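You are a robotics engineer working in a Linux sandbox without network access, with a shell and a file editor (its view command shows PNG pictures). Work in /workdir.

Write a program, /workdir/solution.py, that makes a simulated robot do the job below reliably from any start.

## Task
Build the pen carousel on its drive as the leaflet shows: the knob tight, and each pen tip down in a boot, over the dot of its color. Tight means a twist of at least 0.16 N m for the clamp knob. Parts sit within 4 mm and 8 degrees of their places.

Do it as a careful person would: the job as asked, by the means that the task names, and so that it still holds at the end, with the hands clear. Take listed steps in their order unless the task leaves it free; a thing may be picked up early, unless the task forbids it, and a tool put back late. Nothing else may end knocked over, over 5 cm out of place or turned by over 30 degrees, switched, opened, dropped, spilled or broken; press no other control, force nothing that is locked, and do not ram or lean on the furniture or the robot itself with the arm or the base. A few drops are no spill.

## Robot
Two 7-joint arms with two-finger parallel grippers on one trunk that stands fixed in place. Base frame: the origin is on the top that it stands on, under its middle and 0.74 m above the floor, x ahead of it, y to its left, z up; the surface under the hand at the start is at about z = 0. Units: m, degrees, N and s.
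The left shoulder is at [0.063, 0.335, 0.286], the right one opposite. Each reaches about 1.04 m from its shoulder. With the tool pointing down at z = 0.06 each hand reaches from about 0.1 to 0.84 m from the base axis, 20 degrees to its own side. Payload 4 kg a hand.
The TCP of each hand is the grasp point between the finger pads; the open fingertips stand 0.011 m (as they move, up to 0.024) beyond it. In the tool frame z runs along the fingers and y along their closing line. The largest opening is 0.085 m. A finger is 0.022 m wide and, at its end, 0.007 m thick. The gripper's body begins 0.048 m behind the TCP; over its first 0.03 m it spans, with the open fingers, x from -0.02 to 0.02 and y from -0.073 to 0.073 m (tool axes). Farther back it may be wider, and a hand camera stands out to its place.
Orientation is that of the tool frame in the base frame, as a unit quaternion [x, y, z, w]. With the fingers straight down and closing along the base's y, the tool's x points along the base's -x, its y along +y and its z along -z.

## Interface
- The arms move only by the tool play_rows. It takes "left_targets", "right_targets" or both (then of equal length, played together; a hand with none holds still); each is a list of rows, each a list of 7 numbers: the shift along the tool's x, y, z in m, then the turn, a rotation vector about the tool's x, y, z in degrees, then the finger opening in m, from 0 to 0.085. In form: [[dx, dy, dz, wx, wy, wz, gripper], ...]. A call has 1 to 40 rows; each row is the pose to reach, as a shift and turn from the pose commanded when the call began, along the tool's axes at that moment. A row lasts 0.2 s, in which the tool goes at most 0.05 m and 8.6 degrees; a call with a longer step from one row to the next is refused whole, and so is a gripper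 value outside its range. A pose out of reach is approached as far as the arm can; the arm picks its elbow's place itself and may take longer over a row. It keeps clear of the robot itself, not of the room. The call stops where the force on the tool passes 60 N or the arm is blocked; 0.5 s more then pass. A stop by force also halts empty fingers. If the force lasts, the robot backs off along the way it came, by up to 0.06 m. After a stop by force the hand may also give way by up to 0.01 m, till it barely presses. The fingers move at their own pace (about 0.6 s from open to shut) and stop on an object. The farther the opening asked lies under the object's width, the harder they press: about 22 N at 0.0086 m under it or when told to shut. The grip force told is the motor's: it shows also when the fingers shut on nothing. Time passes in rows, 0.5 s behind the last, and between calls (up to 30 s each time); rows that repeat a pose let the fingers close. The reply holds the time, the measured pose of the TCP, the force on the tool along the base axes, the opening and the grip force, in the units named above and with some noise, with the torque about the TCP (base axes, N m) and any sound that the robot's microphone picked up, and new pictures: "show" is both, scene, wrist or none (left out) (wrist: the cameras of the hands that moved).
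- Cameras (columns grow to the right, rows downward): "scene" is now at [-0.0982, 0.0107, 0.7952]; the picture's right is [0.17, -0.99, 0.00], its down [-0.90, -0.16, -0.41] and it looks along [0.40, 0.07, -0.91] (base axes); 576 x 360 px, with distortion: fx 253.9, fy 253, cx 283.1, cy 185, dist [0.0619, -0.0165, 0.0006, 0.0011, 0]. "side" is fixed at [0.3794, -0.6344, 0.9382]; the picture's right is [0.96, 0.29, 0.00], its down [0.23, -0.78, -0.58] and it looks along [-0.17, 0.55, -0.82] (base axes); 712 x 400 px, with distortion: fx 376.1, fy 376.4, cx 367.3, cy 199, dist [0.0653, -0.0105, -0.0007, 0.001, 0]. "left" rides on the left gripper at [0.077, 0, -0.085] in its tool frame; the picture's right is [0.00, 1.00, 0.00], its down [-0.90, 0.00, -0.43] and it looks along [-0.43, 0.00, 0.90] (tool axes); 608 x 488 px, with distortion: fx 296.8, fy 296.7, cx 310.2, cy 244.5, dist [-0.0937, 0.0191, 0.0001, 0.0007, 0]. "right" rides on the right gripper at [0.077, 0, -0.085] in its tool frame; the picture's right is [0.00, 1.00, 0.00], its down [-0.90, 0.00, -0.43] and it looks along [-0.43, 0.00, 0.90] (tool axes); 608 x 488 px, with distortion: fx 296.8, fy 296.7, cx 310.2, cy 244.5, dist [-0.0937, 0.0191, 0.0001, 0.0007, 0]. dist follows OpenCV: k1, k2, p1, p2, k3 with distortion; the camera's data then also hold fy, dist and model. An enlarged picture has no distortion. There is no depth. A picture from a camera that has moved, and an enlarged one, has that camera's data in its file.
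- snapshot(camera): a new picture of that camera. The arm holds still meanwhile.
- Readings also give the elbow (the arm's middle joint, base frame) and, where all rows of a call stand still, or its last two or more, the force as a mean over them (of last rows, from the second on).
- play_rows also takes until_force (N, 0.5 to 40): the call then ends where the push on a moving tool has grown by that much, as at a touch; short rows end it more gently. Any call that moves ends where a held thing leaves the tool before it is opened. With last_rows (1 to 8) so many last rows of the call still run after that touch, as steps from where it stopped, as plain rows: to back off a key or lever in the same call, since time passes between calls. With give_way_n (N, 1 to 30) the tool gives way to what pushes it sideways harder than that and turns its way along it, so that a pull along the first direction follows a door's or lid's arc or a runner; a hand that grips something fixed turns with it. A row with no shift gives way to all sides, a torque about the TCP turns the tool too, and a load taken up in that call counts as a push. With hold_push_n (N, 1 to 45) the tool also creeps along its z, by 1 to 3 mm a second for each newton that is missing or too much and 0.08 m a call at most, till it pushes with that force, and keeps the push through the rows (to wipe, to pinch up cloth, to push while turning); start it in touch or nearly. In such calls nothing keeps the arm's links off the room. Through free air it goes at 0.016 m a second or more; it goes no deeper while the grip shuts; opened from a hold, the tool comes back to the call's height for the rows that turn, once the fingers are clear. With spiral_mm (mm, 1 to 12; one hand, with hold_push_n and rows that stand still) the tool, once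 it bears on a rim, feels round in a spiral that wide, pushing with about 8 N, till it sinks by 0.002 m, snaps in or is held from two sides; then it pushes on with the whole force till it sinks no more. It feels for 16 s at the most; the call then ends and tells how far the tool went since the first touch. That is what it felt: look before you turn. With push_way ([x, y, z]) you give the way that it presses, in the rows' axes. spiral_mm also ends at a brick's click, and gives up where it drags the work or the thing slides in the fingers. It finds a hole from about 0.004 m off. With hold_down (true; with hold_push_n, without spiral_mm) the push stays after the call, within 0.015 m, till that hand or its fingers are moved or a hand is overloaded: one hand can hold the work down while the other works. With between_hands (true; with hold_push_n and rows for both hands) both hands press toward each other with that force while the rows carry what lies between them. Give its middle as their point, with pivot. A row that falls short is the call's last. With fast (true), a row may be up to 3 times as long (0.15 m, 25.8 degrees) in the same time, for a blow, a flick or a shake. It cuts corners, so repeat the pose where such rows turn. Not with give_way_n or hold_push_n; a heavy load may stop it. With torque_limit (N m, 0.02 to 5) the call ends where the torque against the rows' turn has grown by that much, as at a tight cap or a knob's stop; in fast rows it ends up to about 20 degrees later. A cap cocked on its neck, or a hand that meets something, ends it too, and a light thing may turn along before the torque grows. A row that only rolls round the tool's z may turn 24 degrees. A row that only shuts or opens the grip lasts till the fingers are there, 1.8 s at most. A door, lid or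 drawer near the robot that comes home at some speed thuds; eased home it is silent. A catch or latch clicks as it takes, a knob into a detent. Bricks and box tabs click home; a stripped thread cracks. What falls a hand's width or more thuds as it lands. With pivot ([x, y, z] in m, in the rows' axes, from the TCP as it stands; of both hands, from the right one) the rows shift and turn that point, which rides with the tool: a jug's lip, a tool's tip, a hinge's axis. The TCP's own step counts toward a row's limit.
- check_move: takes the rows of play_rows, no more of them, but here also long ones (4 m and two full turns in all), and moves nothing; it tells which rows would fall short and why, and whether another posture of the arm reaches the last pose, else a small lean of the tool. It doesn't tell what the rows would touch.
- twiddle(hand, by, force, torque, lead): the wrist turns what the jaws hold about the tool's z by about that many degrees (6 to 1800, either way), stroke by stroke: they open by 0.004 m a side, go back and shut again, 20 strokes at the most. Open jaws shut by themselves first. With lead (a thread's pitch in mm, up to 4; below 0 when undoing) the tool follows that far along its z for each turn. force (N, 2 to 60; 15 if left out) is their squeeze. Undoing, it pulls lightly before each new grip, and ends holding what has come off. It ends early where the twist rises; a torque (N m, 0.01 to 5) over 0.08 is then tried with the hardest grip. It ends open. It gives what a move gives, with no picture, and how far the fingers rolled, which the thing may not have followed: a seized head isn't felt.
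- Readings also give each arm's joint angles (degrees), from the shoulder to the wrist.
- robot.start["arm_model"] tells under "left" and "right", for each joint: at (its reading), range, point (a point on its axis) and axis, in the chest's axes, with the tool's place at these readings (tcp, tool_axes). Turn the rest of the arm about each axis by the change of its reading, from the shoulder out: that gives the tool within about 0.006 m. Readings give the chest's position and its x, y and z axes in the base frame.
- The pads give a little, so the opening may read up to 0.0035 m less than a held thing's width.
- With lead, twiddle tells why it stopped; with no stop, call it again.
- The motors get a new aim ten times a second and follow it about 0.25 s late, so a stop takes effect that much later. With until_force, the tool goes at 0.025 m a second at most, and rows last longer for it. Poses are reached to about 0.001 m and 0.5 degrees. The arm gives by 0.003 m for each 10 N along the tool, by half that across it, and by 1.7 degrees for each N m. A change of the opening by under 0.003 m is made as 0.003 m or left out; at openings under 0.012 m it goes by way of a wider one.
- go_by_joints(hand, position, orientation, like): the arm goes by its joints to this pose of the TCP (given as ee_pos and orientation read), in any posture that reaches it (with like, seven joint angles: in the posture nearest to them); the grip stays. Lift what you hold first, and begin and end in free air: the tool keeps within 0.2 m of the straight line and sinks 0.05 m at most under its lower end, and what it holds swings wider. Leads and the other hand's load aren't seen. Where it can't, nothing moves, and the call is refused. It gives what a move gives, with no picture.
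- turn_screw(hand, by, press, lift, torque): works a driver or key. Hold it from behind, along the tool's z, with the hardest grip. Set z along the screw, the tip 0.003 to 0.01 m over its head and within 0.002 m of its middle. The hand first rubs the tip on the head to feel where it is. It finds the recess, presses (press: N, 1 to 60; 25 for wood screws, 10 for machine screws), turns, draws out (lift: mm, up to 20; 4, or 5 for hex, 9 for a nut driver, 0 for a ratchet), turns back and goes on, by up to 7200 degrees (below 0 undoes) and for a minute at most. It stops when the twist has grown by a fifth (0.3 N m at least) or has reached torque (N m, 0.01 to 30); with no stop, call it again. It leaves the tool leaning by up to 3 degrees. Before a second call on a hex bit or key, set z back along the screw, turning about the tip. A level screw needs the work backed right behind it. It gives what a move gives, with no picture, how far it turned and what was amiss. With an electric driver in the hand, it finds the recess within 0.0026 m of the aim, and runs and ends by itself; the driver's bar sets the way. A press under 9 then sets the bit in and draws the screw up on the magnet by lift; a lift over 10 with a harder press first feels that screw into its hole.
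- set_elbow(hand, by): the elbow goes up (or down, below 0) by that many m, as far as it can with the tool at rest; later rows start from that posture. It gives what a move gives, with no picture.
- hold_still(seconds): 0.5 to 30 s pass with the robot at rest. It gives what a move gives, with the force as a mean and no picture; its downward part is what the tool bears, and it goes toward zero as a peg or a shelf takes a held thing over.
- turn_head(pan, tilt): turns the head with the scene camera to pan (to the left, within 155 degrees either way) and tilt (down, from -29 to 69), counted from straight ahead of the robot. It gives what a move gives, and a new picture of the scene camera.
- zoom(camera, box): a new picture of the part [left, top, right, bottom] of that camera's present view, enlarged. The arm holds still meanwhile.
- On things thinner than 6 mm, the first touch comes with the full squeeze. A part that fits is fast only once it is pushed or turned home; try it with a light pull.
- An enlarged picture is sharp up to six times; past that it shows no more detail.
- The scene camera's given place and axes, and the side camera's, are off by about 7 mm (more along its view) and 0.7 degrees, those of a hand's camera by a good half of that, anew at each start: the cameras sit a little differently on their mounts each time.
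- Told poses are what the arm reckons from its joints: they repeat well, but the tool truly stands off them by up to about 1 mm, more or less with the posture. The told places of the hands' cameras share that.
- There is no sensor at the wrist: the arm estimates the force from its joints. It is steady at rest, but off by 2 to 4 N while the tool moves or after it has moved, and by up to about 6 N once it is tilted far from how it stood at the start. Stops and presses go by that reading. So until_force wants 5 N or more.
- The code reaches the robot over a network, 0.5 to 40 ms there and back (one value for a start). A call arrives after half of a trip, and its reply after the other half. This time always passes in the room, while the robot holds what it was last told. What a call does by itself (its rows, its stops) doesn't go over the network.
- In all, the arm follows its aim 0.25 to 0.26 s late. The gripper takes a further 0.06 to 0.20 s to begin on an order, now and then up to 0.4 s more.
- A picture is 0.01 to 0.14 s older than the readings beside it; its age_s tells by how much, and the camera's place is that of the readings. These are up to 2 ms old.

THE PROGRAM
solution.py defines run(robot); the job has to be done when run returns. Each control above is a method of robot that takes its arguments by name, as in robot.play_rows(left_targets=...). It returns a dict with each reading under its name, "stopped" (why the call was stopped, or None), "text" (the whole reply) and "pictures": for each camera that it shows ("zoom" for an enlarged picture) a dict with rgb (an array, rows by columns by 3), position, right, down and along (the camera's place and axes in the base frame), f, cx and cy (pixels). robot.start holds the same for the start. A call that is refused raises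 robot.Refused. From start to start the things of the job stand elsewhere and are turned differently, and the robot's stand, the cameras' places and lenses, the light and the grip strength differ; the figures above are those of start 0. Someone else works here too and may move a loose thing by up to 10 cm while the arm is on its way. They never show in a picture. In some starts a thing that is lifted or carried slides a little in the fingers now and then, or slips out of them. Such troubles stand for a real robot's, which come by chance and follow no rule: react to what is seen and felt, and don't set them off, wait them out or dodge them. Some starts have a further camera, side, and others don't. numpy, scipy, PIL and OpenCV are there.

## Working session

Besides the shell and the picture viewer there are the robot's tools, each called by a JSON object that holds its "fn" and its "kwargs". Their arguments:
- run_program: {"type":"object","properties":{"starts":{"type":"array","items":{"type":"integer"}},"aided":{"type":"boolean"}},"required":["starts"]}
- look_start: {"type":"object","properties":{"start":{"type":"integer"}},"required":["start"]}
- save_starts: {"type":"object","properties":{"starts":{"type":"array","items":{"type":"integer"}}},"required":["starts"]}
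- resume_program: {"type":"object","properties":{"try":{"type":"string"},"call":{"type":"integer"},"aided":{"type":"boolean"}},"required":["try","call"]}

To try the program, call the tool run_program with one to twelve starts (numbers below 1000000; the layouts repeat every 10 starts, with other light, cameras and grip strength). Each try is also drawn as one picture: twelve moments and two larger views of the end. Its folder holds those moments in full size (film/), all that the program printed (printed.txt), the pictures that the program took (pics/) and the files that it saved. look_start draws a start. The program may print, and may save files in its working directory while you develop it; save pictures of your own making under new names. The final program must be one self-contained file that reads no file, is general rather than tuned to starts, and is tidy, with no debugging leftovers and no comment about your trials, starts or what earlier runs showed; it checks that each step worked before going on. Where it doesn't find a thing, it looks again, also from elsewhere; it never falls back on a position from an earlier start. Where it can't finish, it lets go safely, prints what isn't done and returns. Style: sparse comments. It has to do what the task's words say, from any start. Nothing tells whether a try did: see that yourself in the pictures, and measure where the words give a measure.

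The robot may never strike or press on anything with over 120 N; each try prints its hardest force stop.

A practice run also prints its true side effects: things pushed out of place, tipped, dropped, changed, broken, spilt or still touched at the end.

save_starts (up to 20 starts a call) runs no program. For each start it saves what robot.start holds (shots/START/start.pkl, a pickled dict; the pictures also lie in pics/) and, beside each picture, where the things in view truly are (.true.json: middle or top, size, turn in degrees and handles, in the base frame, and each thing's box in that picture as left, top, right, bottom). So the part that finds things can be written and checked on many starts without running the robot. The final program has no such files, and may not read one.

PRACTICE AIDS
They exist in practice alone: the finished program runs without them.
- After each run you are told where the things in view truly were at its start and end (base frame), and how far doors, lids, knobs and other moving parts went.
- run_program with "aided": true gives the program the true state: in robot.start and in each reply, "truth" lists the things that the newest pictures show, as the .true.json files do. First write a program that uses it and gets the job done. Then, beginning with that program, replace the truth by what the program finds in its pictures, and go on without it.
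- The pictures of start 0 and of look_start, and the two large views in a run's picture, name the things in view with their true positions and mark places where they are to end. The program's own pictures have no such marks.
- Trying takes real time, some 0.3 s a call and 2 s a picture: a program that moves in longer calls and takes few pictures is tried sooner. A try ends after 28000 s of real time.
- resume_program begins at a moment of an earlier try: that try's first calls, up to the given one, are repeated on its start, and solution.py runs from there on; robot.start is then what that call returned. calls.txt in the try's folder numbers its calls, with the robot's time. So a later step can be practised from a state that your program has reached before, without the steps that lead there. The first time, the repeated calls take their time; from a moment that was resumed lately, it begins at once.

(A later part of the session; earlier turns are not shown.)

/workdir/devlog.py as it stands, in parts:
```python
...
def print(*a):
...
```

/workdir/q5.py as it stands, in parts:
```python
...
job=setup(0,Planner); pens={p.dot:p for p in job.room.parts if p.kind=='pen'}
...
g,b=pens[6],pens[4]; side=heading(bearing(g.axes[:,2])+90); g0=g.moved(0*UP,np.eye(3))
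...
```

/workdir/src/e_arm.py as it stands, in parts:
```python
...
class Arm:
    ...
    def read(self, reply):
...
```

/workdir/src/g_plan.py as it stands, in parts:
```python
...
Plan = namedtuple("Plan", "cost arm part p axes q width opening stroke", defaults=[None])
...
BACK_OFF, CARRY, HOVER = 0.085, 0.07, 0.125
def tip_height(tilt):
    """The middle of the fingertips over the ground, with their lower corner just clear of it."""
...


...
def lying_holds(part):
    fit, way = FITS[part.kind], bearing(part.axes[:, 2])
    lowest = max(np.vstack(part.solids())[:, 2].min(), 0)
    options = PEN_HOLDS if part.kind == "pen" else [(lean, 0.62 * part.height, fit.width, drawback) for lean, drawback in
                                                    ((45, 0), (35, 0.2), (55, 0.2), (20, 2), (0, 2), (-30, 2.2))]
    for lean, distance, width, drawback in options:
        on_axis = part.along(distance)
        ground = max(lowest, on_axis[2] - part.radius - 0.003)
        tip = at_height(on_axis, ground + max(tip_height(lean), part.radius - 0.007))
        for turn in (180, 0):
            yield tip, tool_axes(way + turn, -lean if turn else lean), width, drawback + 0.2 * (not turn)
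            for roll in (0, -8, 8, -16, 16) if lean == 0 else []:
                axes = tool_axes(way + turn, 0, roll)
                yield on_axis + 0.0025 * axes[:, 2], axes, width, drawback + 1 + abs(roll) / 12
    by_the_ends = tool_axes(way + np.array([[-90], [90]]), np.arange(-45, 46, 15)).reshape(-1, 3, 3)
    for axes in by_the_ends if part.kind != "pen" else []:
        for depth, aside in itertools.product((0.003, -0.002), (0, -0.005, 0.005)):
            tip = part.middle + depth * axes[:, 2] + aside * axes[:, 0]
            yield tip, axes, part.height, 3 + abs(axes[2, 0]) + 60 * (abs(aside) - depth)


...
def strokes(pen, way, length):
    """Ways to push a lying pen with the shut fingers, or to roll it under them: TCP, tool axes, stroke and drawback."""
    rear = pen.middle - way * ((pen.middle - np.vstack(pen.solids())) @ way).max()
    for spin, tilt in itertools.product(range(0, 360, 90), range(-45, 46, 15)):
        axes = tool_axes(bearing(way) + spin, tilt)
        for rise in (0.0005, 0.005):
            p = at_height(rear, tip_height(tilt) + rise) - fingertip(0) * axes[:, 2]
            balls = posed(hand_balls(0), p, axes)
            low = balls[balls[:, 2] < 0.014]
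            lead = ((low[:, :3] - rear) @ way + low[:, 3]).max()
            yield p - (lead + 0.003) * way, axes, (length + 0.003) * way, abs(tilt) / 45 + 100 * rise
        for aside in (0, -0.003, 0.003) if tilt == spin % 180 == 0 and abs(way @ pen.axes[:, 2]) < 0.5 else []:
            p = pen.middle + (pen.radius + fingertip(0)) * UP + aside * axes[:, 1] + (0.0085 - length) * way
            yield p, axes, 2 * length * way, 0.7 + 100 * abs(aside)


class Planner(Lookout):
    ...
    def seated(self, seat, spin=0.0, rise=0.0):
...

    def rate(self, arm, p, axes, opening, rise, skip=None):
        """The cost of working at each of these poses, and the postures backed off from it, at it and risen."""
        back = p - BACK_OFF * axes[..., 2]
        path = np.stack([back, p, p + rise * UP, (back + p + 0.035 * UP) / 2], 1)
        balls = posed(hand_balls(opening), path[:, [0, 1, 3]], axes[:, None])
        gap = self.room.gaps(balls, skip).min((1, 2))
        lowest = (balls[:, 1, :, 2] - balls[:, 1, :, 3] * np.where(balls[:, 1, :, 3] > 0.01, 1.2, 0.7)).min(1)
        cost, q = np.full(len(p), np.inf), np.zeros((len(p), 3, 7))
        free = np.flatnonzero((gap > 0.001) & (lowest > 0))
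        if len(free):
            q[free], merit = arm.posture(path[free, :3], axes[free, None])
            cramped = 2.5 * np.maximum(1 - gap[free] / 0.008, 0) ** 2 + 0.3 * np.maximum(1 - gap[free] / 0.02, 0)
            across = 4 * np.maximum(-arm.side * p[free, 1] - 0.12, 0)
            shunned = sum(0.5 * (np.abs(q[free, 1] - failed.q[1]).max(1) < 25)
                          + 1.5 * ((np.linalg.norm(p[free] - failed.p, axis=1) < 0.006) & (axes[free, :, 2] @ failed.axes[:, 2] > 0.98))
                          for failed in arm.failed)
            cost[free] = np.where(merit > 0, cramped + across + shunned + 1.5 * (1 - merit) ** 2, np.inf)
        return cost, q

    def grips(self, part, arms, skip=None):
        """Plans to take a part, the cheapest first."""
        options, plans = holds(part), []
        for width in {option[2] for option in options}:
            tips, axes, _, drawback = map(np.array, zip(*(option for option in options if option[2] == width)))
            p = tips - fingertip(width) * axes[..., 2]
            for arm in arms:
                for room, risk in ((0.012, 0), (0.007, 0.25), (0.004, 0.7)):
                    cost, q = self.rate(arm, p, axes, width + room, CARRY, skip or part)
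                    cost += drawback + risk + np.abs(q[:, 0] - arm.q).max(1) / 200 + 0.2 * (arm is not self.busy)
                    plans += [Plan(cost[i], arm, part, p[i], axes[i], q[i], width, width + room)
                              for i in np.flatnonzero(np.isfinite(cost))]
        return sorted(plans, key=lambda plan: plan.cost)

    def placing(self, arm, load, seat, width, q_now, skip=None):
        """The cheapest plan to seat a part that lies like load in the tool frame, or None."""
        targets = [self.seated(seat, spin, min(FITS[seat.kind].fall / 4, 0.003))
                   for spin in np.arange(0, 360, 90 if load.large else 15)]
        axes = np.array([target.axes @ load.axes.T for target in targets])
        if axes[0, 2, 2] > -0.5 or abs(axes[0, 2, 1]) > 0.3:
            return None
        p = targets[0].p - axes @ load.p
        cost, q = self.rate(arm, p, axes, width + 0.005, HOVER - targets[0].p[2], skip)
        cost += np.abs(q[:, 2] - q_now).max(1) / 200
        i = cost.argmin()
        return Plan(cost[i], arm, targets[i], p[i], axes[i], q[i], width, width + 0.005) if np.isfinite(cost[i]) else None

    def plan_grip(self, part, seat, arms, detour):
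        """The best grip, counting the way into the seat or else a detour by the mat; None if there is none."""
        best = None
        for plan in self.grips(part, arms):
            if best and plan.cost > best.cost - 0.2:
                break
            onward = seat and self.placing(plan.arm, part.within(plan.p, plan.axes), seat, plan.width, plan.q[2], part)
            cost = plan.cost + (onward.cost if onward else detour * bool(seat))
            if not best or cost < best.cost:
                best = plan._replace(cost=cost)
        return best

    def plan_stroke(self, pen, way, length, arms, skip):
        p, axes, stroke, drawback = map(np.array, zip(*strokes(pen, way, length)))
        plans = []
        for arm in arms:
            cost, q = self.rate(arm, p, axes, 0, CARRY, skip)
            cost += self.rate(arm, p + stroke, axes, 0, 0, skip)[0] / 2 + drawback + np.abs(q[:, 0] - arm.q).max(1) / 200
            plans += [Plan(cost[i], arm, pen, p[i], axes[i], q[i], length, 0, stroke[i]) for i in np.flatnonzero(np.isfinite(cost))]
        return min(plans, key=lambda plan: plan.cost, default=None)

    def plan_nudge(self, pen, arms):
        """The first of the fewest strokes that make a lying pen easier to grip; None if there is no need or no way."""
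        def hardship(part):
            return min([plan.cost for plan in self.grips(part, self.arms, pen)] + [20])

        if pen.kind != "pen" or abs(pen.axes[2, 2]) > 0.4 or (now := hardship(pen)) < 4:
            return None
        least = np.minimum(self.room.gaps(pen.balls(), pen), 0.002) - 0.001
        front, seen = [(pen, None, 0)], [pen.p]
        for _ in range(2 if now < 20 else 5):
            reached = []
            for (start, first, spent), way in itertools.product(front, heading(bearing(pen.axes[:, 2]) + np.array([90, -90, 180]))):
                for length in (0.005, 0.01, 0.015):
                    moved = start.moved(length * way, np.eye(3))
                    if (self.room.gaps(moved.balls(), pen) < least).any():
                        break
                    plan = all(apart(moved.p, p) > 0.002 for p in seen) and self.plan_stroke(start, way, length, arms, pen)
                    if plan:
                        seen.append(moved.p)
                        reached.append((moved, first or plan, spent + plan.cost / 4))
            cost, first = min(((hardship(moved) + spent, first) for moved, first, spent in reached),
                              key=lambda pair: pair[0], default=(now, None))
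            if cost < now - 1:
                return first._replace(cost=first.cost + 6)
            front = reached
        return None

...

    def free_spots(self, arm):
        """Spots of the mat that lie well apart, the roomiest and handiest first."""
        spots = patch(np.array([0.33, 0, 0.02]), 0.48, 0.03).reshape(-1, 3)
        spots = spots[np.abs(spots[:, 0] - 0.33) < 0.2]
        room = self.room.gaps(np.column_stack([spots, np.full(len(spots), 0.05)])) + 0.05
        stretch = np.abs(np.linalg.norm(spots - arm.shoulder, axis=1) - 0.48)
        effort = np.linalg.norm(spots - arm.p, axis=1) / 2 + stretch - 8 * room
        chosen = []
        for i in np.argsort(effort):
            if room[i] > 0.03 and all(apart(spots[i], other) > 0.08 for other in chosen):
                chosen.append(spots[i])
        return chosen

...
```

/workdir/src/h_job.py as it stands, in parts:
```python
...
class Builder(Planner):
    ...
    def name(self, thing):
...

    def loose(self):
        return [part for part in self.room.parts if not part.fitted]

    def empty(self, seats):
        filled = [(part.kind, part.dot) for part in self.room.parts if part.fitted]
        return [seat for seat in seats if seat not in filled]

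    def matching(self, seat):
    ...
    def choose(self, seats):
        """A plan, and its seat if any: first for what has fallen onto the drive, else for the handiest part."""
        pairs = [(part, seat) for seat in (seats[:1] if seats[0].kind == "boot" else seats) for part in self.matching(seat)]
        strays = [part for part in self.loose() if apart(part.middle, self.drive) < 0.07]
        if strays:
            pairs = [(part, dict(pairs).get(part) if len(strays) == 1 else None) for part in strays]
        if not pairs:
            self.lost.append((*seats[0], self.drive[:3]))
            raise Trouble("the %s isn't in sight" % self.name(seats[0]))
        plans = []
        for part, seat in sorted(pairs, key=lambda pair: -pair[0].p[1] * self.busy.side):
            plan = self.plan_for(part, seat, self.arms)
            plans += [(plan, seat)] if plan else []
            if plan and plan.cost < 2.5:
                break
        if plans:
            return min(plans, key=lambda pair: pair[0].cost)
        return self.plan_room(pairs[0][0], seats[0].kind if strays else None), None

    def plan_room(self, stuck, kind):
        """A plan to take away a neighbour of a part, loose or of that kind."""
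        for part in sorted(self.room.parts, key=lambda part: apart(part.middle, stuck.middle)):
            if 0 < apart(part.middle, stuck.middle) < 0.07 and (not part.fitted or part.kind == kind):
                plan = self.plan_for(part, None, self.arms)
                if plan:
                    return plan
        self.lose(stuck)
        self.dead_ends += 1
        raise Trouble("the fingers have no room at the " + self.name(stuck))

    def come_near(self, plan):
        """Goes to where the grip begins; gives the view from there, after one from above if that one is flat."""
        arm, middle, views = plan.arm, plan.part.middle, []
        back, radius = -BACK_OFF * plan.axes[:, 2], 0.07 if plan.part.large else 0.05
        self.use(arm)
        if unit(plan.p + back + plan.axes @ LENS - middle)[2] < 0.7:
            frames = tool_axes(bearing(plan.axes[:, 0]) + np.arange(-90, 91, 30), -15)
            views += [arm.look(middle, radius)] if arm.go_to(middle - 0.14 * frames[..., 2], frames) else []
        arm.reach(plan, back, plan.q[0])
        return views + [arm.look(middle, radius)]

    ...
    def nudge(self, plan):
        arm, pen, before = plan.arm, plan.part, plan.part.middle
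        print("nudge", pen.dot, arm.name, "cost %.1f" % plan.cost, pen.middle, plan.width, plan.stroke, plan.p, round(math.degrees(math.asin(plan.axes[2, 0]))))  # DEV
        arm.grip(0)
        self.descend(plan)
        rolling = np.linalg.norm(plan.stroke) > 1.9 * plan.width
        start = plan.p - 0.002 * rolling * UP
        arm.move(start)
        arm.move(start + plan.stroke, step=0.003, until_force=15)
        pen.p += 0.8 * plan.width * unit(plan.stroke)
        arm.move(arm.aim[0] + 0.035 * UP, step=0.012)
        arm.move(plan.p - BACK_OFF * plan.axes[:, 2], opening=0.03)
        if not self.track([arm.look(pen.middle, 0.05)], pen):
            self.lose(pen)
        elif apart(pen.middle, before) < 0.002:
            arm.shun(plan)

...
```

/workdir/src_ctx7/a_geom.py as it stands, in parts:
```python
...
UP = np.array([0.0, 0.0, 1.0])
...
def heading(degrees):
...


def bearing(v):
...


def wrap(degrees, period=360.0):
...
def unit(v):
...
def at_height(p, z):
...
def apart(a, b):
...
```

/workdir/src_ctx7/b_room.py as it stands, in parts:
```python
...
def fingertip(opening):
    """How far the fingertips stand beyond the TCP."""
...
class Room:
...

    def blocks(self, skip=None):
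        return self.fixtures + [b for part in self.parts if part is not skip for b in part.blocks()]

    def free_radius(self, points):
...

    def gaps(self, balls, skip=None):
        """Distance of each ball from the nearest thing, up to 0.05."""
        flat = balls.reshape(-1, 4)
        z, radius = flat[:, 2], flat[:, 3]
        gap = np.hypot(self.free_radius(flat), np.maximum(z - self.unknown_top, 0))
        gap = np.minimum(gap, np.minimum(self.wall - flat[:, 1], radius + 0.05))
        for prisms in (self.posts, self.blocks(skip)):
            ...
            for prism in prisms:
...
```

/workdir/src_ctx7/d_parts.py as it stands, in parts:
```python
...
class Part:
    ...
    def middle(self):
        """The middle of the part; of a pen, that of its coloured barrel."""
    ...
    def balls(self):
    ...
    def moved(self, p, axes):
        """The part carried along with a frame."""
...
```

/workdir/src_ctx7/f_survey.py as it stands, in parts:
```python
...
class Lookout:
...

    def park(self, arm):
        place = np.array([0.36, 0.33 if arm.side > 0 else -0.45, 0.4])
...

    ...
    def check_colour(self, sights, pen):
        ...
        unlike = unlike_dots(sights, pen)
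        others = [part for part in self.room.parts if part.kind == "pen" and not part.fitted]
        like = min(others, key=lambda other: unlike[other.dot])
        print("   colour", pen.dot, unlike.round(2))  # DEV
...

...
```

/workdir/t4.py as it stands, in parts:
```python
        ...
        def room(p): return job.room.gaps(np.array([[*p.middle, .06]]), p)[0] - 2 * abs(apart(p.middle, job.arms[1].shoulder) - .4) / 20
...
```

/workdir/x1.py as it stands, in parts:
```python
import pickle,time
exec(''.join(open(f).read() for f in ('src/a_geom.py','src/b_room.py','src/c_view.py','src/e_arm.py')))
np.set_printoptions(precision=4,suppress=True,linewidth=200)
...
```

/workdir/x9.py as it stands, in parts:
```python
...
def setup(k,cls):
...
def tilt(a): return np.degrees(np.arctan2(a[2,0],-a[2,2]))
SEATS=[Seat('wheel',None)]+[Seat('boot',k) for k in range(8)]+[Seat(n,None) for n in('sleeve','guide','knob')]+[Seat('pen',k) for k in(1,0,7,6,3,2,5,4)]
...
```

```bash
cd /workdir && python - <<'E'
def sub(f,a,b):
    s=open('src/'+f).read(); assert s.count(a)==1,(f,a,s.count(a)); open('src/'+f,'w').write(s.replace(a,b))
sub('g_plan.py','''        tip = at_height(on_axis, ground + max(tip_height(lean), part.radius - 0.007))
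''','''        tip = at_height(on_axis, ground + max(tip_height(lean), part.radius - 0.007))
        shallow = at_height(on_axis, min(on_axis[2], part.middle[2]))
''')
sub('g_plan.py','yield on_axis + 0.0025 * axes[:, 2], axes','yield shallow + 0.0025 * axes[:, 2], axes')
sub('g_plan.py','''        for aside in (0, -0.003, 0.003) if tilt == spin % 180 == 0 and abs(way @ pen.axes[:, 2]) < 0.5 else []:
''','''        rolls = tilt == spin % 180 == 0 and abs(way @ pen.axes[:, 2]) < 0.5 and length < 0.017
        for aside in (0, -0.003, 0.003) if rolls else []:
''')
sub('g_plan.py','''        for _ in range(2 if now < 20 else 5):
''','''        depth, lengths = (2, (5, 10, 15)) if now < 20 else (5, (4, 6.5, 9, 11.5, 15, 20, 25))
        for _ in range(depth):
''')
sub('g_plan.py','for length in (0.005, 0.01, 0.015):','for length in np.array(lengths) / 1000:')
E
./mk.sh; (timeout 550 python q5.py 2 > v/q5b.txt &); timeout 550 python q5.py 1; sleep 3; cat v/q5b.txt | awk 'NR%2==0'
```

```text
   0  0.0  0.0 gap -0.1 grip [] | nudge 8.6 len 4 turn 90 roll 5s
   0  0.5 -5.2 gap -0.7 grip [] | nudge 9.4 len 6 turn 90 roll 5s
   2  0.0  0.0 gap 1.5 grip [] | nudge 8.2 len 4 turn 90 roll 9s
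   2 -0.8  2.3 gap 2.0 grip [] | nudge 8.0 len 4 turn 90 roll 9s
   4  0.0  0.0 gap 3.2 grip [] | nudge 8.3 len 6 turn 90 roll 2s
   4  0.0  2.2 gap 3.2 grip [] | nudge 8.4 len 6 turn 90 roll 2s
   6 -0.0 -0.0 gap 5.0 grip [] | nudge 7.5 len 4 turn 90 roll 3s
   6 -0.7  2.4 gap 5.0 grip [] | nudge 7.4 len 4 turn 90 roll 3s
   8  0.0 -0.0 gap 3.5 grip [] | nudge 8.6 len 4 turn -90 push 7s
   8 -1.2 -1.0 gap 3.1 grip [] | nudge 8.6 len 6 turn -90 push 3s
  10  0.0 -0.0 gap 1.9 grip 6.1 l t0 r16 o16 at 57 | nudge None 3s
  10  1.9  4.0 gap 2.9 grip 5.6 l t0 r16 o16 at 57 | nudge None 3s
  12 -0.0 -0.0 gap 0.4 grip 5.2 l t0 r16 o16 at 57 | nudge None 2s
  12 -0.3 -1.7 gap 0.3 grip 5.4 l t0 r16 o16 at 57 | nudge None 2s
   0 -0.6 -9.8 gap -1.7 grip 5.2 l t0 r-8 o16 at 11 | nudge None 2s
   2 -0.5  3.1 gap 1.8 grip [] | nudge 8.7 len 6 turn 90 roll 2s
   4  1.5 -1.2 gap 2.6 grip [] | nudge 8.6 len 6 turn 90 roll 2s
   6  0.7 -0.4 gap 4.8 grip [] | nudge 7.5 len 4 turn 90 roll 8s
   8  0.2 -3.6 gap 3.5 grip [] | nudge None 7s
  10  0.5  1.6 gap 2.1 grip 5.8 l t0 r16 o16 at 57 | nudge None 3s
  12  3.1 -6.6 gap 1.4 grip [] | nudge 8.4 len 4 turn -90 push 5s
```

```bash
cd /workdir && python - <<'E'
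def sub(f,a,b):
    s=open('src/'+f).read(); assert s.count(a)==1,(f,a,s.count(a)); open('src/'+f,'w').write(s.replace(a,b))
sub('g_plan.py','''        for rise in (0.0005, 0.005):
            p = at_height(rear, tip_height(tilt) + rise) - fingertip(0) * axes[:, 2]
''','''        for rise, aside in itertools.product((0.0005, 0.005), (0, -0.004, 0.004)):
            p = at_height(rear, tip_height(tilt) + rise) + aside * np.cross(UP, way) - fingertip(0) * axes[:, 2]
''')
sub('g_plan.py','abs(tilt) / 45 + 100 * rise','abs(tilt) / 45 + 100 * (rise + abs(aside))')
E
./mk.sh; (timeout 550 python q5.py 2 > v/q5b.txt &); timeout 550 python q5.py 1; sleep 3; cat v/q5b.txt | awk 'NR%2==0'
```

```text
   0  0.0  0.0 gap -0.1 grip [] | nudge 9.9 len 4 turn -180 push 2s
   0  0.5 -5.2 gap -0.7 grip [] | nudge 8.6 len 4 turn 90 roll 15s
   2  0.0  0.0 gap 1.5 grip [] | nudge 10.1 len 12 turn -180 push 5s
   2 -0.8  2.3 gap 2.0 grip [] | nudge 9.5 len 12 turn -180 push 5s
   4  0.0  0.0 gap 3.2 grip [] | nudge 8.8 len 12 turn -180 push 4s
   4  0.0  2.2 gap 3.2 grip [] | nudge 8.4 len 6 turn 90 roll 5s
   6 -0.0 -0.0 gap 5.0 grip [] | nudge 7.5 len 4 turn 90 roll 5s
   6 -0.7  2.4 gap 5.0 grip [] | nudge 7.4 len 4 turn 90 roll 5s
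   8  0.0 -0.0 gap 3.5 grip [] | nudge 8.5 len 6 turn -90 push 13s
   8 -1.2 -1.0 gap 3.1 grip [] | nudge 8.6 len 6 turn -90 push 4s
  10  0.0 -0.0 gap 1.9 grip 6.1 l t0 r16 o16 at 57 | nudge None 5s
  10  1.9  4.0 gap 2.9 grip 5.6 l t0 r16 o16 at 57 | nudge None 5s
  12 -0.0 -0.0 gap 0.4 grip 5.2 l t0 r16 o16 at 57 | nudge None 5s
  12 -0.3 -1.7 gap 0.3 grip 5.4 l t0 r16 o16 at 57 | nudge None 4s
   0 -0.6 -9.8 gap -1.7 grip 5.2 l t0 r-8 o16 at 11 | nudge None 3s
   2 -0.5  3.1 gap 1.8 grip [] | nudge 9.4 len 15 turn -180 push 5s
   4  1.5 -1.2 gap 2.6 grip [] | nudge 8.6 len 6 turn 90 roll 4s
   6  0.7 -0.4 gap 4.8 grip [] | nudge 7.9 len 15 turn -180 push 13s
   8  0.2 -3.6 gap 3.5 grip [] | nudge 7.8 len 12 turn -180 push 8s
  10  0.5  1.6 gap 2.1 grip 5.8 l t0 r16 o16 at 57 | nudge None 5s
```

```bash
cd /workdir && sed '/^rng=/,$d' q5.py > q6.py && cat >> q6.py <<'E'
d=lambda x:'%.1f %s t%d r%d o%d at %.0f'%(x.cost,x.arm.name[0],tilt(x.axes),np.degrees(np.arcsin(x.axes[2,1])),x.opening*1000,((x.p+fingertip(.012)*x.axes[:,2]-x.part.p)@x.part.axes[:,2])*1000)
for s in (0,.004,.01):
    n=g0.moved(s*side,np.eye(3))
    for way in (-g0.axes[:,2],g0.axes[:,2]):
      way=unit(way*[1,1,0])
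      for L in (.005,.01,.015,.02,.025,.03):
        m=n.moved(L*way,np.eye(3)); G=job.grips(m,job.arms,g); r=job.plan_stroke(n,way,L,job.arms,g)
        print(s,'nib' if way@g0.axes[:,2]<0 else 'cap',L,'gap %.1f'%(job.room.gaps(m.balls(),g).min()*1000),G and d(G[0]),'| stroke',r and '%.1f t%d r%d'%(r.cost,tilt(r.axes),wrap(bearing(r.axes[:,0])-bearing(way))))
E
python q6.py
```

```text
0 nib 0.005 gap -0.1 5.3 l t0 r-8 o16 at 11 | stroke None
0 nib 0.01 gap 0.1 [] | stroke None
0 nib 0.015 gap 2.2 4.7 l t0 r-8 o16 at 21 | stroke None
0 nib 0.02 gap 3.9 [] | stroke None
0 nib 0.025 gap 3.4 4.6 l t0 r-8 o20 at 34 | stroke None
0 nib 0.03 gap 0.5 [] | stroke None
0 cap 0.005 gap -2.1 [] | stroke 2.1 t-14 r-89
0 cap 0.01 gap -2.5 [] | stroke 2.2 t-14 r-89
0 cap 0.015 gap -1.4 [] | stroke 3.4 t-14 r-89
0 cap 0.02 gap -2.2 [] | stroke None
0 cap 0.025 gap -2.8 [] | stroke None
0 cap 0.03 gap -2.1 3.1 l t0 r0 o24 at 57 | stroke None
0.004 nib 0.005 gap 3.8 [] | stroke 2.8 t-14 r-90
0.004 nib 0.01 gap 4.1 [] | stroke 2.7 t-14 r-90
0.004 nib 0.015 gap 5.5 [] | stroke 2.9 t0 r-90
0.004 nib 0.02 gap 3.1 [] | stroke 2.9 t0 r-90
0.004 nib 0.025 gap 0.2 [] | stroke 2.8 t0 r-90
0.004 nib 0.03 gap -2.7 [] | stroke 3.0 t0 r-90
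0.004 cap 0.005 gap 1.9 [] | stroke 5.5 t-45 r0
0.004 cap 0.01 gap 1.5 [] | stroke 5.7 t-45 r0
0.004 cap 0.015 gap 2.6 [] | stroke 6.4 t-45 r0
0.004 cap 0.02 gap 1.8 5.5 l t0 r16 o24 at 57 | stroke None
0.004 cap 0.025 gap 1.2 5.2 l t0 r16 o24 at 57 | stroke None
0.004 cap 0.03 gap 1.9 4.7 l t0 r16 o24 at 48 | stroke None
0.01 nib 0.005 gap 1.2 6.2 l t0 r16 o16 at 57 | stroke 1.0 t0 r-90
0.01 nib 0.01 gap 2.4 [] | stroke 1.0 t0 r-90
0.01 nib 0.015 gap 1.1 [] | stroke 1.2 t0 r-90
0.01 nib 0.02 gap -1.8 [] | stroke 1.4 t0 r-90
0.01 nib 0.025 gap -3.1 [] | stroke 1.7 t0 r-90
0.01 nib 0.03 gap -4.8 [] | stroke 1.9 t-14 r180
0.01 cap 0.005 gap 3.6 5.5 l t0 r16 o16 at 48 | stroke None
0.01 cap 0.01 gap 2.7 5.6 l t0 r16 o16 at 48 | stroke None
0.01 cap 0.015 gap 2.4 4.9 l t0 r0 o16 at 57 | stroke None
0.01 cap 0.02 gap 2.8 4.4 l t0 r0 o16 at 57 | stroke None
0.01 cap 0.025 gap 5.1 3.4 l t-20 r0 o16 at 47 | stroke None
0.01 cap 0.03 gap 5.5 2.9 l t-20 r0 o16 at 47 | stroke None
```

```bash
cd /workdir && sed 's/^for seat in SEATS\[:12\].*/for seat in []:/' q5.py > q7.py && timeout 550 python q7.py 1; cat > q8.py <<'E'
from z1 import *
for k in (0,1,2,3,5,6,7,8,9):
    job=setup(k,Planner); loose=list(job.room.parts); pens=[p for p in loose if p.kind=='pen']
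    h=lambda p:min([g.cost for g in job.grips(p,job.arms)]+[20])
    bare=[h(p) for p in pens]
    job.room.parts=list(pens)
    for seat in SEATS[:12]:
        x=job.seated(seat); x.fitted=True; job.room.parts.append(x)
    built=[h(p) for p in pens]
    print(k,' '.join('%d:%.1f/%.1f'%(p.dot,a,b) for p,a,b in zip(pens,bare,built) if max(a,b)>2),flush=True)
E
python q8.py
```

```text
   0  0.0  0.0 gap -0.1 grip [] | nudge 9.8 len 4 turn -180 push 1s
   0  0.5 -5.2 gap -0.7 grip [] | nudge 10.5 len 12 turn -180 push 2s
   2  0.0  0.0 gap 1.5 grip [] | nudge 9.0 len 12 turn -180 push 2s
   2 -0.8  2.3 gap 2.0 grip [] | nudge 8.8 len 12 turn -180 push 2s
   4  0.0  0.0 gap 3.2 grip [] | nudge 8.3 len 12 turn -180 push 2s
   4  0.0  2.2 gap 3.2 grip [] | nudge 8.4 len 6 turn 90 roll 2s
   6 -0.0 -0.0 gap 5.0 grip [] | nudge 7.5 len 4 turn 90 roll 2s
   6 -0.7  2.4 gap 5.0 grip [] | nudge 7.4 len 4 turn 90 roll 2s
   8  0.0 -0.0 gap 3.5 grip [] | nudge 8.5 len 6 turn -90 push 6s
   8 -1.2 -1.0 gap 3.1 grip [] | nudge 8.6 len 6 turn -90 push 2s
  10  0.0 -0.0 gap 1.9 grip 6.1 l t0 r16 o16 at 57 | nudge None 2s
  10  1.9  4.0 gap 2.9 grip 5.4 l t0 r16 o16 at 57 | nudge None 3s
  12 -0.0 -0.0 gap 0.4 grip 5.2 l t0 r16 o16 at 57 | nudge None 2s
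  12 -0.3 -1.7 gap 0.3 grip 5.4 l t0 r16 o16 at 57 | nudge None 2s
0 6:20.0/20.0 4:20.0/20.0
1 6:2.1/2.1
2 6:20.0/20.0
3 
5 1:20.0/20.0 5:2.4/2.4 3:4.8/4.8
6 
7 7:2.0/2.0 1:6.1/6.1 2:3.4/3.4 0:20.0/20.0
8 7:4.3/4.3 4:3.9/3.9
9 6:2.4/3.7
```

```bash
cd /workdir && sed '/^rng=/,$d' q5.py > q6.py && cat >> q6.py <<'E'
d=lambda x:'%.1f %s t%d r%d o%d at %.0f'%(x.cost,x.arm.name[0],tilt(x.axes),np.degrees(np.arcsin(x.axes[2,1])),x.opening*1000,((x.p+fingertip(.012)*x.axes[:,2]-x.part.p)@x.part.axes[:,2])*1000)
way=unit(-b.axes[:,2]*[1,1,0]); b0=b.moved(0*UP,np.eye(3))
for s in (0,.006,.01):
  g.p=g0.p+s*side
  for L in (.005,.01,.015,.02,.025,.03,.04,.05):
    b.p=b0.p; m=b0.moved(L*way,np.eye(3)); G=job.grips(m,job.arms,b); r=job.plan_stroke(b0,way,L,job.arms,b); gap=job.room.gaps(m.balls(),b).min()*1000
    b.p=m.p; H=job.grips(g,job.arms)
    print(s,L,'gap %.1f'%gap,G and d(G[0]),'| stroke',r and '%.1f t%d r%d'%(r.cost,tilt(r.axes),wrap(bearing(r.axes[:,0])-bearing(way))),'| green',H and d(H[0]))
job.room.parts.remove(b)
for s in (-.01,-.005,0,.005,.01):
    g.p=g0.p+s*side; H=job.grips(g,job.arms); print('alone',s,H and d(H[0]))
E
python q6.py
```

```text
0 0.005 gap -1.0 [] | stroke 2.3 t14 r0 | green 4.1 l t0 r-8 o19 at 11
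0 0.01 gap -1.8 [] | stroke 2.4 t14 r0 | green 4.1 l t0 r-8 o19 at 11
0 0.015 gap -1.8 [] | stroke None | green 3.1 l t0 r-8 o24 at 21
0 0.02 gap 0.3 6.1 l t0 r16 o16 at 11 | stroke None | green 3.1 l t0 r-8 o24 at 21
0 0.025 gap 0.6 2.3 l t0 r0 o19 at 11 | stroke None | green 2.8 l t0 r0 o28 at 34
0 0.03 gap 0.4 1.4 l t0 r0 o24 at 11 | stroke None | green 2.4 l t0 r0 o28 at 34
0 0.04 gap 5.2 0.6 l t-20 r0 o24 at 21 | stroke None | green 1.8 l t0 r0 o24 at 48
0 0.05 gap 6.1 0.5 l t-20 r0 o24 at 21 | stroke None | green 1.3 l t0 r0 o19 at 48
0.006 0.005 gap 2.3 [] | stroke 1.3 t14 r0 | green 6.4 l t0 r-16 o16 at 11
0.006 0.01 gap 3.0 [] | stroke 1.4 t14 r0 | green 6.4 l t0 r-16 o16 at 11
0.006 0.015 gap 3.9 [] | stroke 1.8 t14 r0 | green 3.7 l t0 r-8 o24 at 21
0.006 0.02 gap 4.5 6.1 l t0 r16 o16 at 11 | stroke 2.3 t14 r0 | green 3.7 l t0 r-8 o24 at 21
0.006 0.025 gap 2.6 2.3 l t0 r0 o19 at 11 | stroke 2.3 t14 r0 | green 3.2 l t0 r0 o28 at 34
0.006 0.03 gap 2.3 1.4 l t0 r0 o24 at 11 | stroke 2.4 t0 r0 | green 2.7 l t0 r0 o28 at 34
0.006 0.04 gap 5.2 0.6 l t-20 r0 o24 at 21 | stroke 2.5 t0 r-89 | green 2.5 l t-25 r0 o23 at 34
0.006 0.05 gap 6.1 0.5 l t-20 r0 o24 at 21 | stroke None | green 1.4 l t-20 r0 o19 at 47
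0.01 0.005 gap 2.3 [] | stroke 1.2 t14 r0 | green []
0.01 0.01 gap 3.0 [] | stroke 1.3 t14 r0 | green []
0.01 0.015 gap 4.5 [] | stroke 1.5 t14 r0 | green 4.4 l t0 r-8 o16 at 21
0.01 0.02 gap 4.5 6.1 l t0 r16 o16 at 11 | stroke 1.5 t0 r0 | green 4.4 l t0 r-8 o16 at 21
0.01 0.025 gap 2.6 2.3 l t0 r0 o19 at 11 | stroke 1.5 t0 r0 | green 3.6 l t0 r0 o23 at 34
0.01 0.03 gap 2.3 1.4 l t0 r0 o24 at 11 | stroke 1.4 t-14 r0 | green 3.5 l t0 r-8 o28 at 34
0.01 0.04 gap 5.2 0.6 l t-20 r0 o24 at 21 | stroke 1.3 t0 r-89 | green 3.3 l t0 r0 o24 at 48
0.01 0.05 gap 6.1 0.5 l t-20 r0 o24 at 21 | stroke None | green 1.6 l t-20 r0 o19 at 47
alone -0.01 3.0 l t0 r8 o28 at 34
alone -0.005 2.3 l t0 r0 o19 at 48
alone 0 1.3 l t0 r0 o19 at 48
alone 0.005 1.6 l t-20 r0 o19 at 47
alone 0.01 1.6 l t-20 r0 o19 at 47
```

```bash
cd /workdir && python - <<'E'
def sub(f,a,b,n=1):
    s=open('src/'+f).read(); assert s.count(a)==n,(f,a,s.count(a)); open('src/'+f,'w').write(s.replace(a,b))
sub('b_room.py','''    def blocks(self, skip=None):
        return self.fixtures + [b for part in self.parts if part is not skip for b in part.blocks()]
''','''    def blocks(self, skip):
        return self.fixtures + [b for part in self.parts if part not in skip for b in part.blocks()]
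''')
sub('b_room.py','''    def gaps(self, balls, skip=None):
        """Distance of each ball from the nearest thing, up to 0.05."""''','''    def gaps(self, balls, skip=()):
        """Distance of each ball from the nearest thing but the parts to skip, up to 0.05."""''')
sub('g_plan.py','opening, rise, skip=None)','opening, rise, skip=())')
sub('g_plan.py','width, q_now, skip=None)','width, q_now, skip=())')
sub('g_plan.py','def grips(self, part, arms, skip=None):','def grips(self, part, arms, skip):')
sub('g_plan.py','CARRY, skip or part)','CARRY, skip)')
sub('g_plan.py','for plan in self.grips(part, arms):','for plan in self.grips(part, arms, [part]):')
sub('g_plan.py','plan.width, plan.q[2], part)','plan.width, plan.q[2], [part])')
s=open('src/g_plan.py').read()
a,b=s.index('    def plan_stroke('),s.index('    def free_spots(')
s=s[:a]+'''    def loose_pens(self):
        return [part for part in self.room.parts if part.kind == "pen" and not part.fitted]

    def plan_stroke(self, pen, moved, way, length, arms):
        """The best stroke on a pen, once it has been moved like that; it may brush other pens aside."""
        p, axes, stroke, drawback = map(np.array, zip(*strokes(moved, way, length)))
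        plans = []
        for arm in arms:
            cost, q = self.rate(arm, p, axes, 0, CARRY, [pen])
            cost += self.rate(arm, p + stroke, axes, 0, 0, self.loose_pens())[0] / 2
            cost += drawback + np.abs(q[:, 0] - arm.q).max(1) / 200
            i = cost.argmin()
            plans += [Plan(cost[i], arm, pen, p[i], axes[i], q[i], length, 0, stroke[i])] * bool(np.isfinite(cost[i]))
        return min(plans, key=lambda plan: plan.cost, default=None)

    def plan_nudge(self, pen, arms):
        """The first of the fewest strokes that make a lying pen easier to grip; None if there is no need or no way."""
        def hardship(part):
            return min([plan.cost for plan in self.grips(part, self.arms, [pen])] + [20])

        def blocked(part):
            return (self.room.gaps(part.balls(), pens) < least).any() or self.room.gaps(part.balls(), [pen]).min() < -0.003

        if pen.kind != "pen" or abs(pen.axes[2, 2]) > 0.4 or (now := hardship(pen)) < 4:
            return None
        pens, ways = self.loose_pens(), heading(bearing(pen.axes[:, 2]) + np.array([90, -90, 180]))
        least = np.minimum(self.room.gaps(pen.balls(), pens), 0.002) - 0.001
        depth, lengths = (2, (5, 10, 15, 25)) if now < 20 else (5, (4, 6.5, 9, 11.5, 15, 20, 25, 30))
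        front, seen = [(pen, None, 1)], [pen.p]
        for _ in range(depth):
            reached = []
            for (start, first, spent), way in itertools.product(front, ways):
                for length in np.array(lengths) / 1000:
                    moved = start.moved(length * way, np.eye(3))
                    if blocked(moved):
                        break
                    plan = all(apart(moved.p, p) > 0.002 for p in seen) and self.plan_stroke(pen, start, way, length, arms)
                    if plan:
                        seen.append(moved.p)
                        reached.append((moved, first or plan, spent + plan.cost / 4 + 20 * length))
            cost, first = min(((hardship(moved) + spent, first) for moved, first, spent in reached),
                              key=lambda pair: pair[0], default=(now, None))
            if cost < now:
                return first._replace(cost=cost)
            front = reached[:: 1 + len(reached) // 20]
        return None

    def plan_for(self, part, seat, arms):
        detour, nudge = 4 + 3 * self.laid[seat], self.plan_nudge(part, arms)
        return nudge._replace(cost=nudge.cost + detour * bool(seat)) if nudge else self.plan_grip(part, seat, arms, detour)

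'''+s[b:]
open('src/g_plan.py','w').write(s)
s=open('src/h_job.py').read()
a,b=s.index('        if plans:\n'),s.index('    def come_near(')
s=s[:a]+'''        if not plans:
            return self.plan_room(pairs[0][0], seats[0].kind if strays else None), None
        plan, seat = min(plans, key=lambda pair: pair[0].cost)
        for other in self.loose() if plan.cost > 7.5 else []:
            easier = 0 < apart(other.middle, plan.part.middle) < 0.03 and self.plan_for(other, None, self.arms)
            if easier and easier.cost < plan.cost - 4.5:
                return easier, None
        return plan, seat

'''+s[s.index('    def plan_room('):]
open('src/h_job.py','w').write(s)
sub('h_job.py','pen.p += 0.8 * plan.width * unit(plan.stroke)','pen.p += (0.8 if rolling else 1) * plan.width * unit(plan.stroke)')
sub('h_job.py','''        """A plan, and its seat if any: first for what has fallen onto the drive, else for the handiest part."""''','''        """A plan, and its seat if any: for what has fallen onto the drive, the handiest part, or one in its way."""''')
sub('f_survey.py','''        others = [part for part in self.room.parts if part.kind == "pen" and not part.fitted]
        like = min(others, key''','''        like = min(self.loose_pens(), key''')
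sub('g_plan.py','''    def loose_pens(self):
        return [part for part in self.room.parts if part.kind == "pen" and not part.fitted]

''','')
sub('h_job.py','''    def loose(self):
        return [part for part in self.room.parts if not part.fitted]

''','')
sub('f_survey.py','''    def park(self, arm):''','''    def loose(self):
        return [part for part in self.room.parts if not part.fitted]

    def loose_pens(self):
        return [part for part in self.loose() if part.kind == "pen"]

    def park(self, arm):''')
E
grep -n "skip\|\.blocks(" src/*.py | grep -v "def \|part.blocks\|a.blocks" | cut -c1-170; ./mk.sh
(timeout 570 python x10.py 0 2 > v/dry_a.txt 2>&1 &) ; timeout 570 python x10.py 5 7 > v/dry_b.txt 2>&1; sleep 2; grep -h "layout\|FAILED\|TROUBLE\|!!\|Error\|nudge\|take pen.*cost \([3-9]\|1[0-9]\)" v/dry_a.txt v/dry_b.txt | cut -c1-150 | head -60
```

```text
src/b_room.py:69:        """Distance of each ball from the nearest thing but the parts to skip, up to 0.05."""
src/b_room.py:74:        for prisms in (self.posts, self.blocks(skip)):
src/f_survey.py:149:        return view, view.cover(solids + [s for part in self.room.parts if part is not skip for s in part.solids()])
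src/g_plan.py:101:        gap = self.room.gaps(balls, skip).min((1, 2))
src/g_plan.py:123:                    cost, q = self.rate(arm, p, axes, width + room, CARRY, skip)
src/g_plan.py:137:        cost, q = self.rate(arm, p, axes, width + 0.005, HOVER - targets[0].p[2], skip)
take pen 0 right cost 4.2 [0.1514 0.0341 0.0082] 0.0164 0.0284 25
take pen 1 left cost 4.8 [ 0.114  -0.1744  0.0082] 0.012 0.024 0
take pen 7 left cost 5.0 [0.2194 0.0743 0.0082] 0.012 0.019 -40
nudge 4 left cost 3.4 [ 0.2985 -0.1089  0.0082] 0.03 [ 0.0295 -0.0148  0.    ] [ 0.269  -0.0941  0.0329] 15
take pen 6 left cost 6.1 [ 0.2994 -0.0924  0.0082] 0.0164 0.0284 0
take pen 2 right cost 4.1 [ 0.3528 -0.2831  0.0082] 0.012 0.024 -20
take pen 4 left cost 5.1 [ 0.3253 -0.1223  0.0082] 0.012 0.024 0
layout 0 calls 339 clock 654 cpu 107 carry s 92 z pct [0.11 0.14 0.16 0.18 0.22] s over .2: 2
take pen 7 right cost 4.2 [ 0.3821 -0.3553  0.0085] 0.0164 0.0284 0
take pen 1 left cost 5.1 [ 0.147  -0.2844  0.0087] 0.012 0.024 20
nudge 6 left cost 9.1 [ 0.1744 -0.1043  0.0086] 0.0065 [-0.0125  0.0035  0.    ] [ 0.1717 -0.1066  0.0413] 0
take pen 6 left cost 7.5 [ 0.1694 -0.1029  0.0086] 0.012 0.016 0
take pen 5 left cost 4.0 [ 0.3993 -0.0794  0.0089] 0.0164 0.0284 0
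take pen 2 right cost 4.1 [ 0.4329 -0.2158  0.0087] 0.012 0.024 -20
take pen 4 right cost 4.6 [ 0.3666 -0.164   0.0087] 0.012 0.019 -20
layout 2 calls 340 clock 685 cpu 97 carry s 109 z pct [0.11 0.14 0.17 0.19 0.22] s over .2: 4
take pen 6 right cost 4.2 [ 0.1209 -0.027   0.0082] 0.012 0.024 -20
take pen 7 right cost 4.7 [ 0.131  -0.2365  0.0082] 0.0164 0.0284 -25
nudge 1 right cost 8.8 [ 0.2256 -0.0114  0.0082] 0.009 [-0.0179 -0.0022  0.    ] [ 0.2258 -0.0084  0.0408] 0
nudge 1 left cost 6.5 [ 0.2185 -0.0123  0.0082] 0.01 [-0.0199 -0.0024  0.    ] [ 0.22   -0.0121  0.0408] 0
take pen 1 right cost 4.6 [ 0.2106 -0.0132  0.0082] 0.012 0.019 -20
take pen 4 left cost 4.2 [ 0.3988 -0.1696  0.0082] 0.0164 0.0284 0
take pen 2 left cost 4.1 [ 0.4508 -0.1516  0.0082] 0.0164 0.0284 0
take pen 5 left cost 6.2 [ 0.2094 -0.324   0.0082] 0.012 0.019 20
nudge 3 right cost 6.8 [ 0.2331 -0.3817  0.0082] 0.025 [ 0.0124 -0.0251  0.    ] [ 0.2233 -0.371   0.0287] -30
take pen 3 right cost 4.4 [ 0.2441 -0.4041  0.0082] 0.012 0.024 -20
layout 5 calls 363 clock 700 cpu 164 carry s 94 z pct [0.1  0.13 0.16 0.17 0.21] s over .2: 1
take pen 6 right cost 4.3 [ 0.1289 -0.0428  0.0082] 0.0164 0.0284 0
take pen 7 left cost 5.6 [ 0.0113 -0.1077  0.0082] 0.012 0.024 -20
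nudge 0 right cost 8.1 [ 0.1897 -0.4231  0.0082] 0.025 [-0.028   0.0007  0.    ] [ 0.2205 -0.4401  0.0332] -30
nudge 0 right cost 7.0 [ 0.1647 -0.4225  0.0082] 0.025 [-0.0007 -0.028   0.    ] [ 0.161  -0.4085  0.0287] -30
take pen 0 right cost 3.1 [ 0.1641 -0.4475  0.0082] 0.012 0.024 20
take pen 1 left cost 9.7 [ 0.1448 -0.351   0.0082] 0.012 0.019 0
take pen 4 left cost 4.2 [ 0.3841 -0.0728  0.0082] 0.0164 0.0284 0
take pen 3 right cost 4.1 [ 0.3282 -0.4651  0.0082] 0.012 0.024 -20
take pen 5 left cost 4.2 [ 0.1408 -0.1595  0.0082] 0.0164 0.0284 0
take pen 5 left cost 3.1 [0.39   0.09   0.0082] 0.012 0.024 57
take pen 2 left cost 6.8 [ 0.0123 -0.2305  0.0082] 0.012 0.024 0
layout 7 calls 367 clock 723 cpu 376 carry s 107 z pct [0.1  0.13 0.16 0.18 0.25] s over .2: 5
```

```bash
cd /workdir && grep -v '# DEV$' src/*.py | wc -l; for n in 120 125 130; do cat src/*.py | grep -v '# DEV$' | awk -v n=$n 'length>n' | wc -l; done; python -m pyflakes --version; awk 'length>120 && !/# DEV$/ {print FILENAME":"FNR": "$0}' src/*.py | cut -c5-
```

```text
1855
40
16
9
b_room.py:19:     side += [(x, y + out, -z, 0.006) for x in (-0.009, 0.009) for out, z in ((0.008, 0.017), (0.019, 0.023), (0.029, 0.024))]
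d_parts.py:31:         self.height, self.radius, self.large = self.shape[:, 4].max(), self.shape[:, 3].max(), kind in ("wheel", "guide")
d_parts.py:75:         return self.place(np.array([[x, y, z] + share * min(r, s) * way for x, y, low, r, high, s in self.shape if r > 0.001
d_parts.py:114:     ("guide", ring(28, 4, 4) + [p for c in SOCKETS for p in ring(8.7, 5, 5, 4, c)], ring(57, 0, 5, 24) + ring(42, 2, 2, 8),
d_parts.py:117:      strip((-15, -9, -3, 1, 14, 20, 25), (-9.5, 9.5), 8.5) + strip((-24, -19, 31, 33), (-4, 0, 4), 8.5), np.arange(0, 360, 12)),
d_parts.py:127:     return centres[:, None] + np.dstack([np.broadcast_to(offsets, far.shape + (2,)), np.where(far, points[:, 3], points[:, 2])])
d_parts.py:139:     score = within - around - 0.4 * (1 - shown[0].mean(1)) - 0.15 * (1 - shown[1].mean(1)) - np.maximum(0.45 - on_mat, 0) * 2
d_parts.py:158:         model = Part(kind, 0.0082 * UP - 0.0275 * heading(0), lying(0)) if kind == "pen" else Part(kind, 0 * UP, np.eye(3))
d_parts.py:160:             cells = np.argwhere(free & (bulk > 0.75) & (ndimage.uniform_filter(solid, 85) < 0.85) & (lattice % 2 == 0).all(0))
d_parts.py:194:         spread = math.degrees(math.acos(np.clip((r + (s - r) / (high - low) * toward[2]) / math.hypot(*toward[:2]), -1, 1)))
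d_parts.py:198:     for x, y, z, radius in np.reshape(RIMS.get(part.kind, []), (-1, 4)) / 1000 if eye[2] > abs(eye[0]) + abs(eye[1]) else []:
d_parts.py:204:     rays = points[:, None] + unit(eye - points)[:, None] * np.array([0, 0.5, 1, 2, 4, 7, 11, 16, 22, 30])[:, None] / 1000
d_parts.py:244:                 motions = [np.broadcast_to(v, points.shape) for v in shifts] + [np.cross(w, points - centre) for w in turns]
d_parts.py:266:     p, axes, support = fit_edges(sights, lambda view, *pose: edges(view, part.moved(*pose)), shifts, turns, part.middle, **options)
d_parts.py:303:         hole, wall = [np.median(view.at(view.rgb, boot.place(end + r * ROUND)[None])[..., 0]) + 3 for r in (0.0025, 0.0062)]
d_parts.py:338:         scores[np.ix_(frames[:, :, 2] @ frames[i, :, 2] > 0.92, np.linalg.norm(centres - centres[j], axis=1) < 2.5 * bulk)] = 0
e_arm.py:52:         """For each path (poses along the last axis) the best joint angles, and a merit that is below 0 if none will do."""
e_arm.py:57:         merit = np.where(np.abs(np.diff(q, axis=-2, prepend=q[..., :1, :])).max(-1) < 40, np.minimum(ease, 1), -1).min(-1)
e_arm.py:89:         poses += [(at_height(self.shoulder, z) + out * heading(way), tool_axes(way + spin)) for out, z in ((0.33, 0.3), (0.36, 0.17))
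f_survey.py:24:     view = min(views, key=lambda v: np.abs(v.pixel(border) - np.array(v.rgb.shape[1::-1]) / 2).max() + 1000 * apart(v.place, centre))
f_survey.py:25:     p, axes, _ = fit_edges([(view, view.cover())], lambda _, p, axes: (p + border @ axes.T, ways @ axes.T), np.eye(3)[:2], [UP],
f_survey.py:98:         self.room.to_unknown = np.maximum(self.room.to_unknown, 0.21 - np.linalg.norm(GRID[..., :2] - rough[:2], axis=-1))
f_survey.py:180:             return fit.support - 0.1 * (fit.axes[:, 2] @ part.axes[:, 2] < 0) - pitch - 5 * max(apart(fit.middle, part.middle) - 0.008, 0)
f_survey.py:187:             found = max([found] + [refine(sights, guess) for guess in guesses if apart(guess.middle, part.middle) < 0.02], key=merit)
f_survey.py:211:         known = view.cover([hull(prism) for prism in room.posts] + [s for tint, solids in things if tint @ own > 0.6 for s in solids])
f_survey.py:219:             patches = cv2.morphologyEx((self.likeness(view, part) > 0.5).astype(np.uint8), cv2.MORPH_OPEN, np.ones((4, 4)))
g_plan.py:36:     options = PEN_HOLDS if part.kind == "pen" else [(lean, 0.62 * part.height, fit.width, drawback) for lean, drawback in
g_plan.py:110:                           + 1.5 * ((np.linalg.norm(p[free] - failed.p, axis=1) < 0.006) & (axes[free, :, 2] @ failed.axes[:, 2] > 0.98))
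g_plan.py:140:         return Plan(cost[i], arm, targets[i], p[i], axes[i], q[i], width, width + 0.005) if np.isfinite(cost[i]) else None
g_plan.py:148:             onward = seat and self.placing(plan.arm, part.within(plan.p, plan.axes), seat, plan.width, plan.q[2], [part])
g_plan.py:172:             return (self.room.gaps(part.balls(), pens) < least).any() or self.room.gaps(part.balls(), [pen]).min() < -0.003
g_plan.py:187:                     plan = all(apart(moved.p, p) > 0.002 for p in seen) and self.plan_stroke(pen, start, way, length, arms)
g_plan.py:200:         return nudge._replace(cost=nudge.cost + detour * bool(seat)) if nudge else self.plan_grip(part, seat, arms, detour)
h_job.py:4: PEN_STEPS = [{"orange": (2.9, 0.93, 0.14), "purple": (0.8, 0.21, 1.66), "blue": (0.11, 0.5, 2.0), "green": (0.17, 1.16, 0.4)},
h_job.py:5:              {"yellow": (3.3, 2.6, 0.48), "brown": (0.74, 0.3, 0.14), "red": (2.1, 0.24, 0.22), "black": (0.17, 0.2, 0.24)}]
h_job.py:32:         return [part for part in self.loose() if part.kind == seat.kind and (part.kind != "pen" or part.dot == seat.dot)]
h_job.py:45:         pairs = [(part, seat) for seat in (seats[:1] if seats[0].kind == "boot" else seats) for part in self.matching(seat)]
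h_job.py:193:             view, centred = arm.look(carrier.middle, 0.065), Part(carrier.kind, at_height(self.drive, carrier.p[2]), carrier.axes)
h_job.py:194:             found = fit_part([self.sight(view, carrier)], centred, view.across(carrier.middle), [UP], reaches=(0.0025, 0.001, 0.0007))
h_job.py:246:         found = fit_part([self.sight(view, part)], part, view.across(part.middle), [UP] * part.large, reaches=(0.003, 0.0015, 0.0007))
python3.13: No module named pyflakes
```

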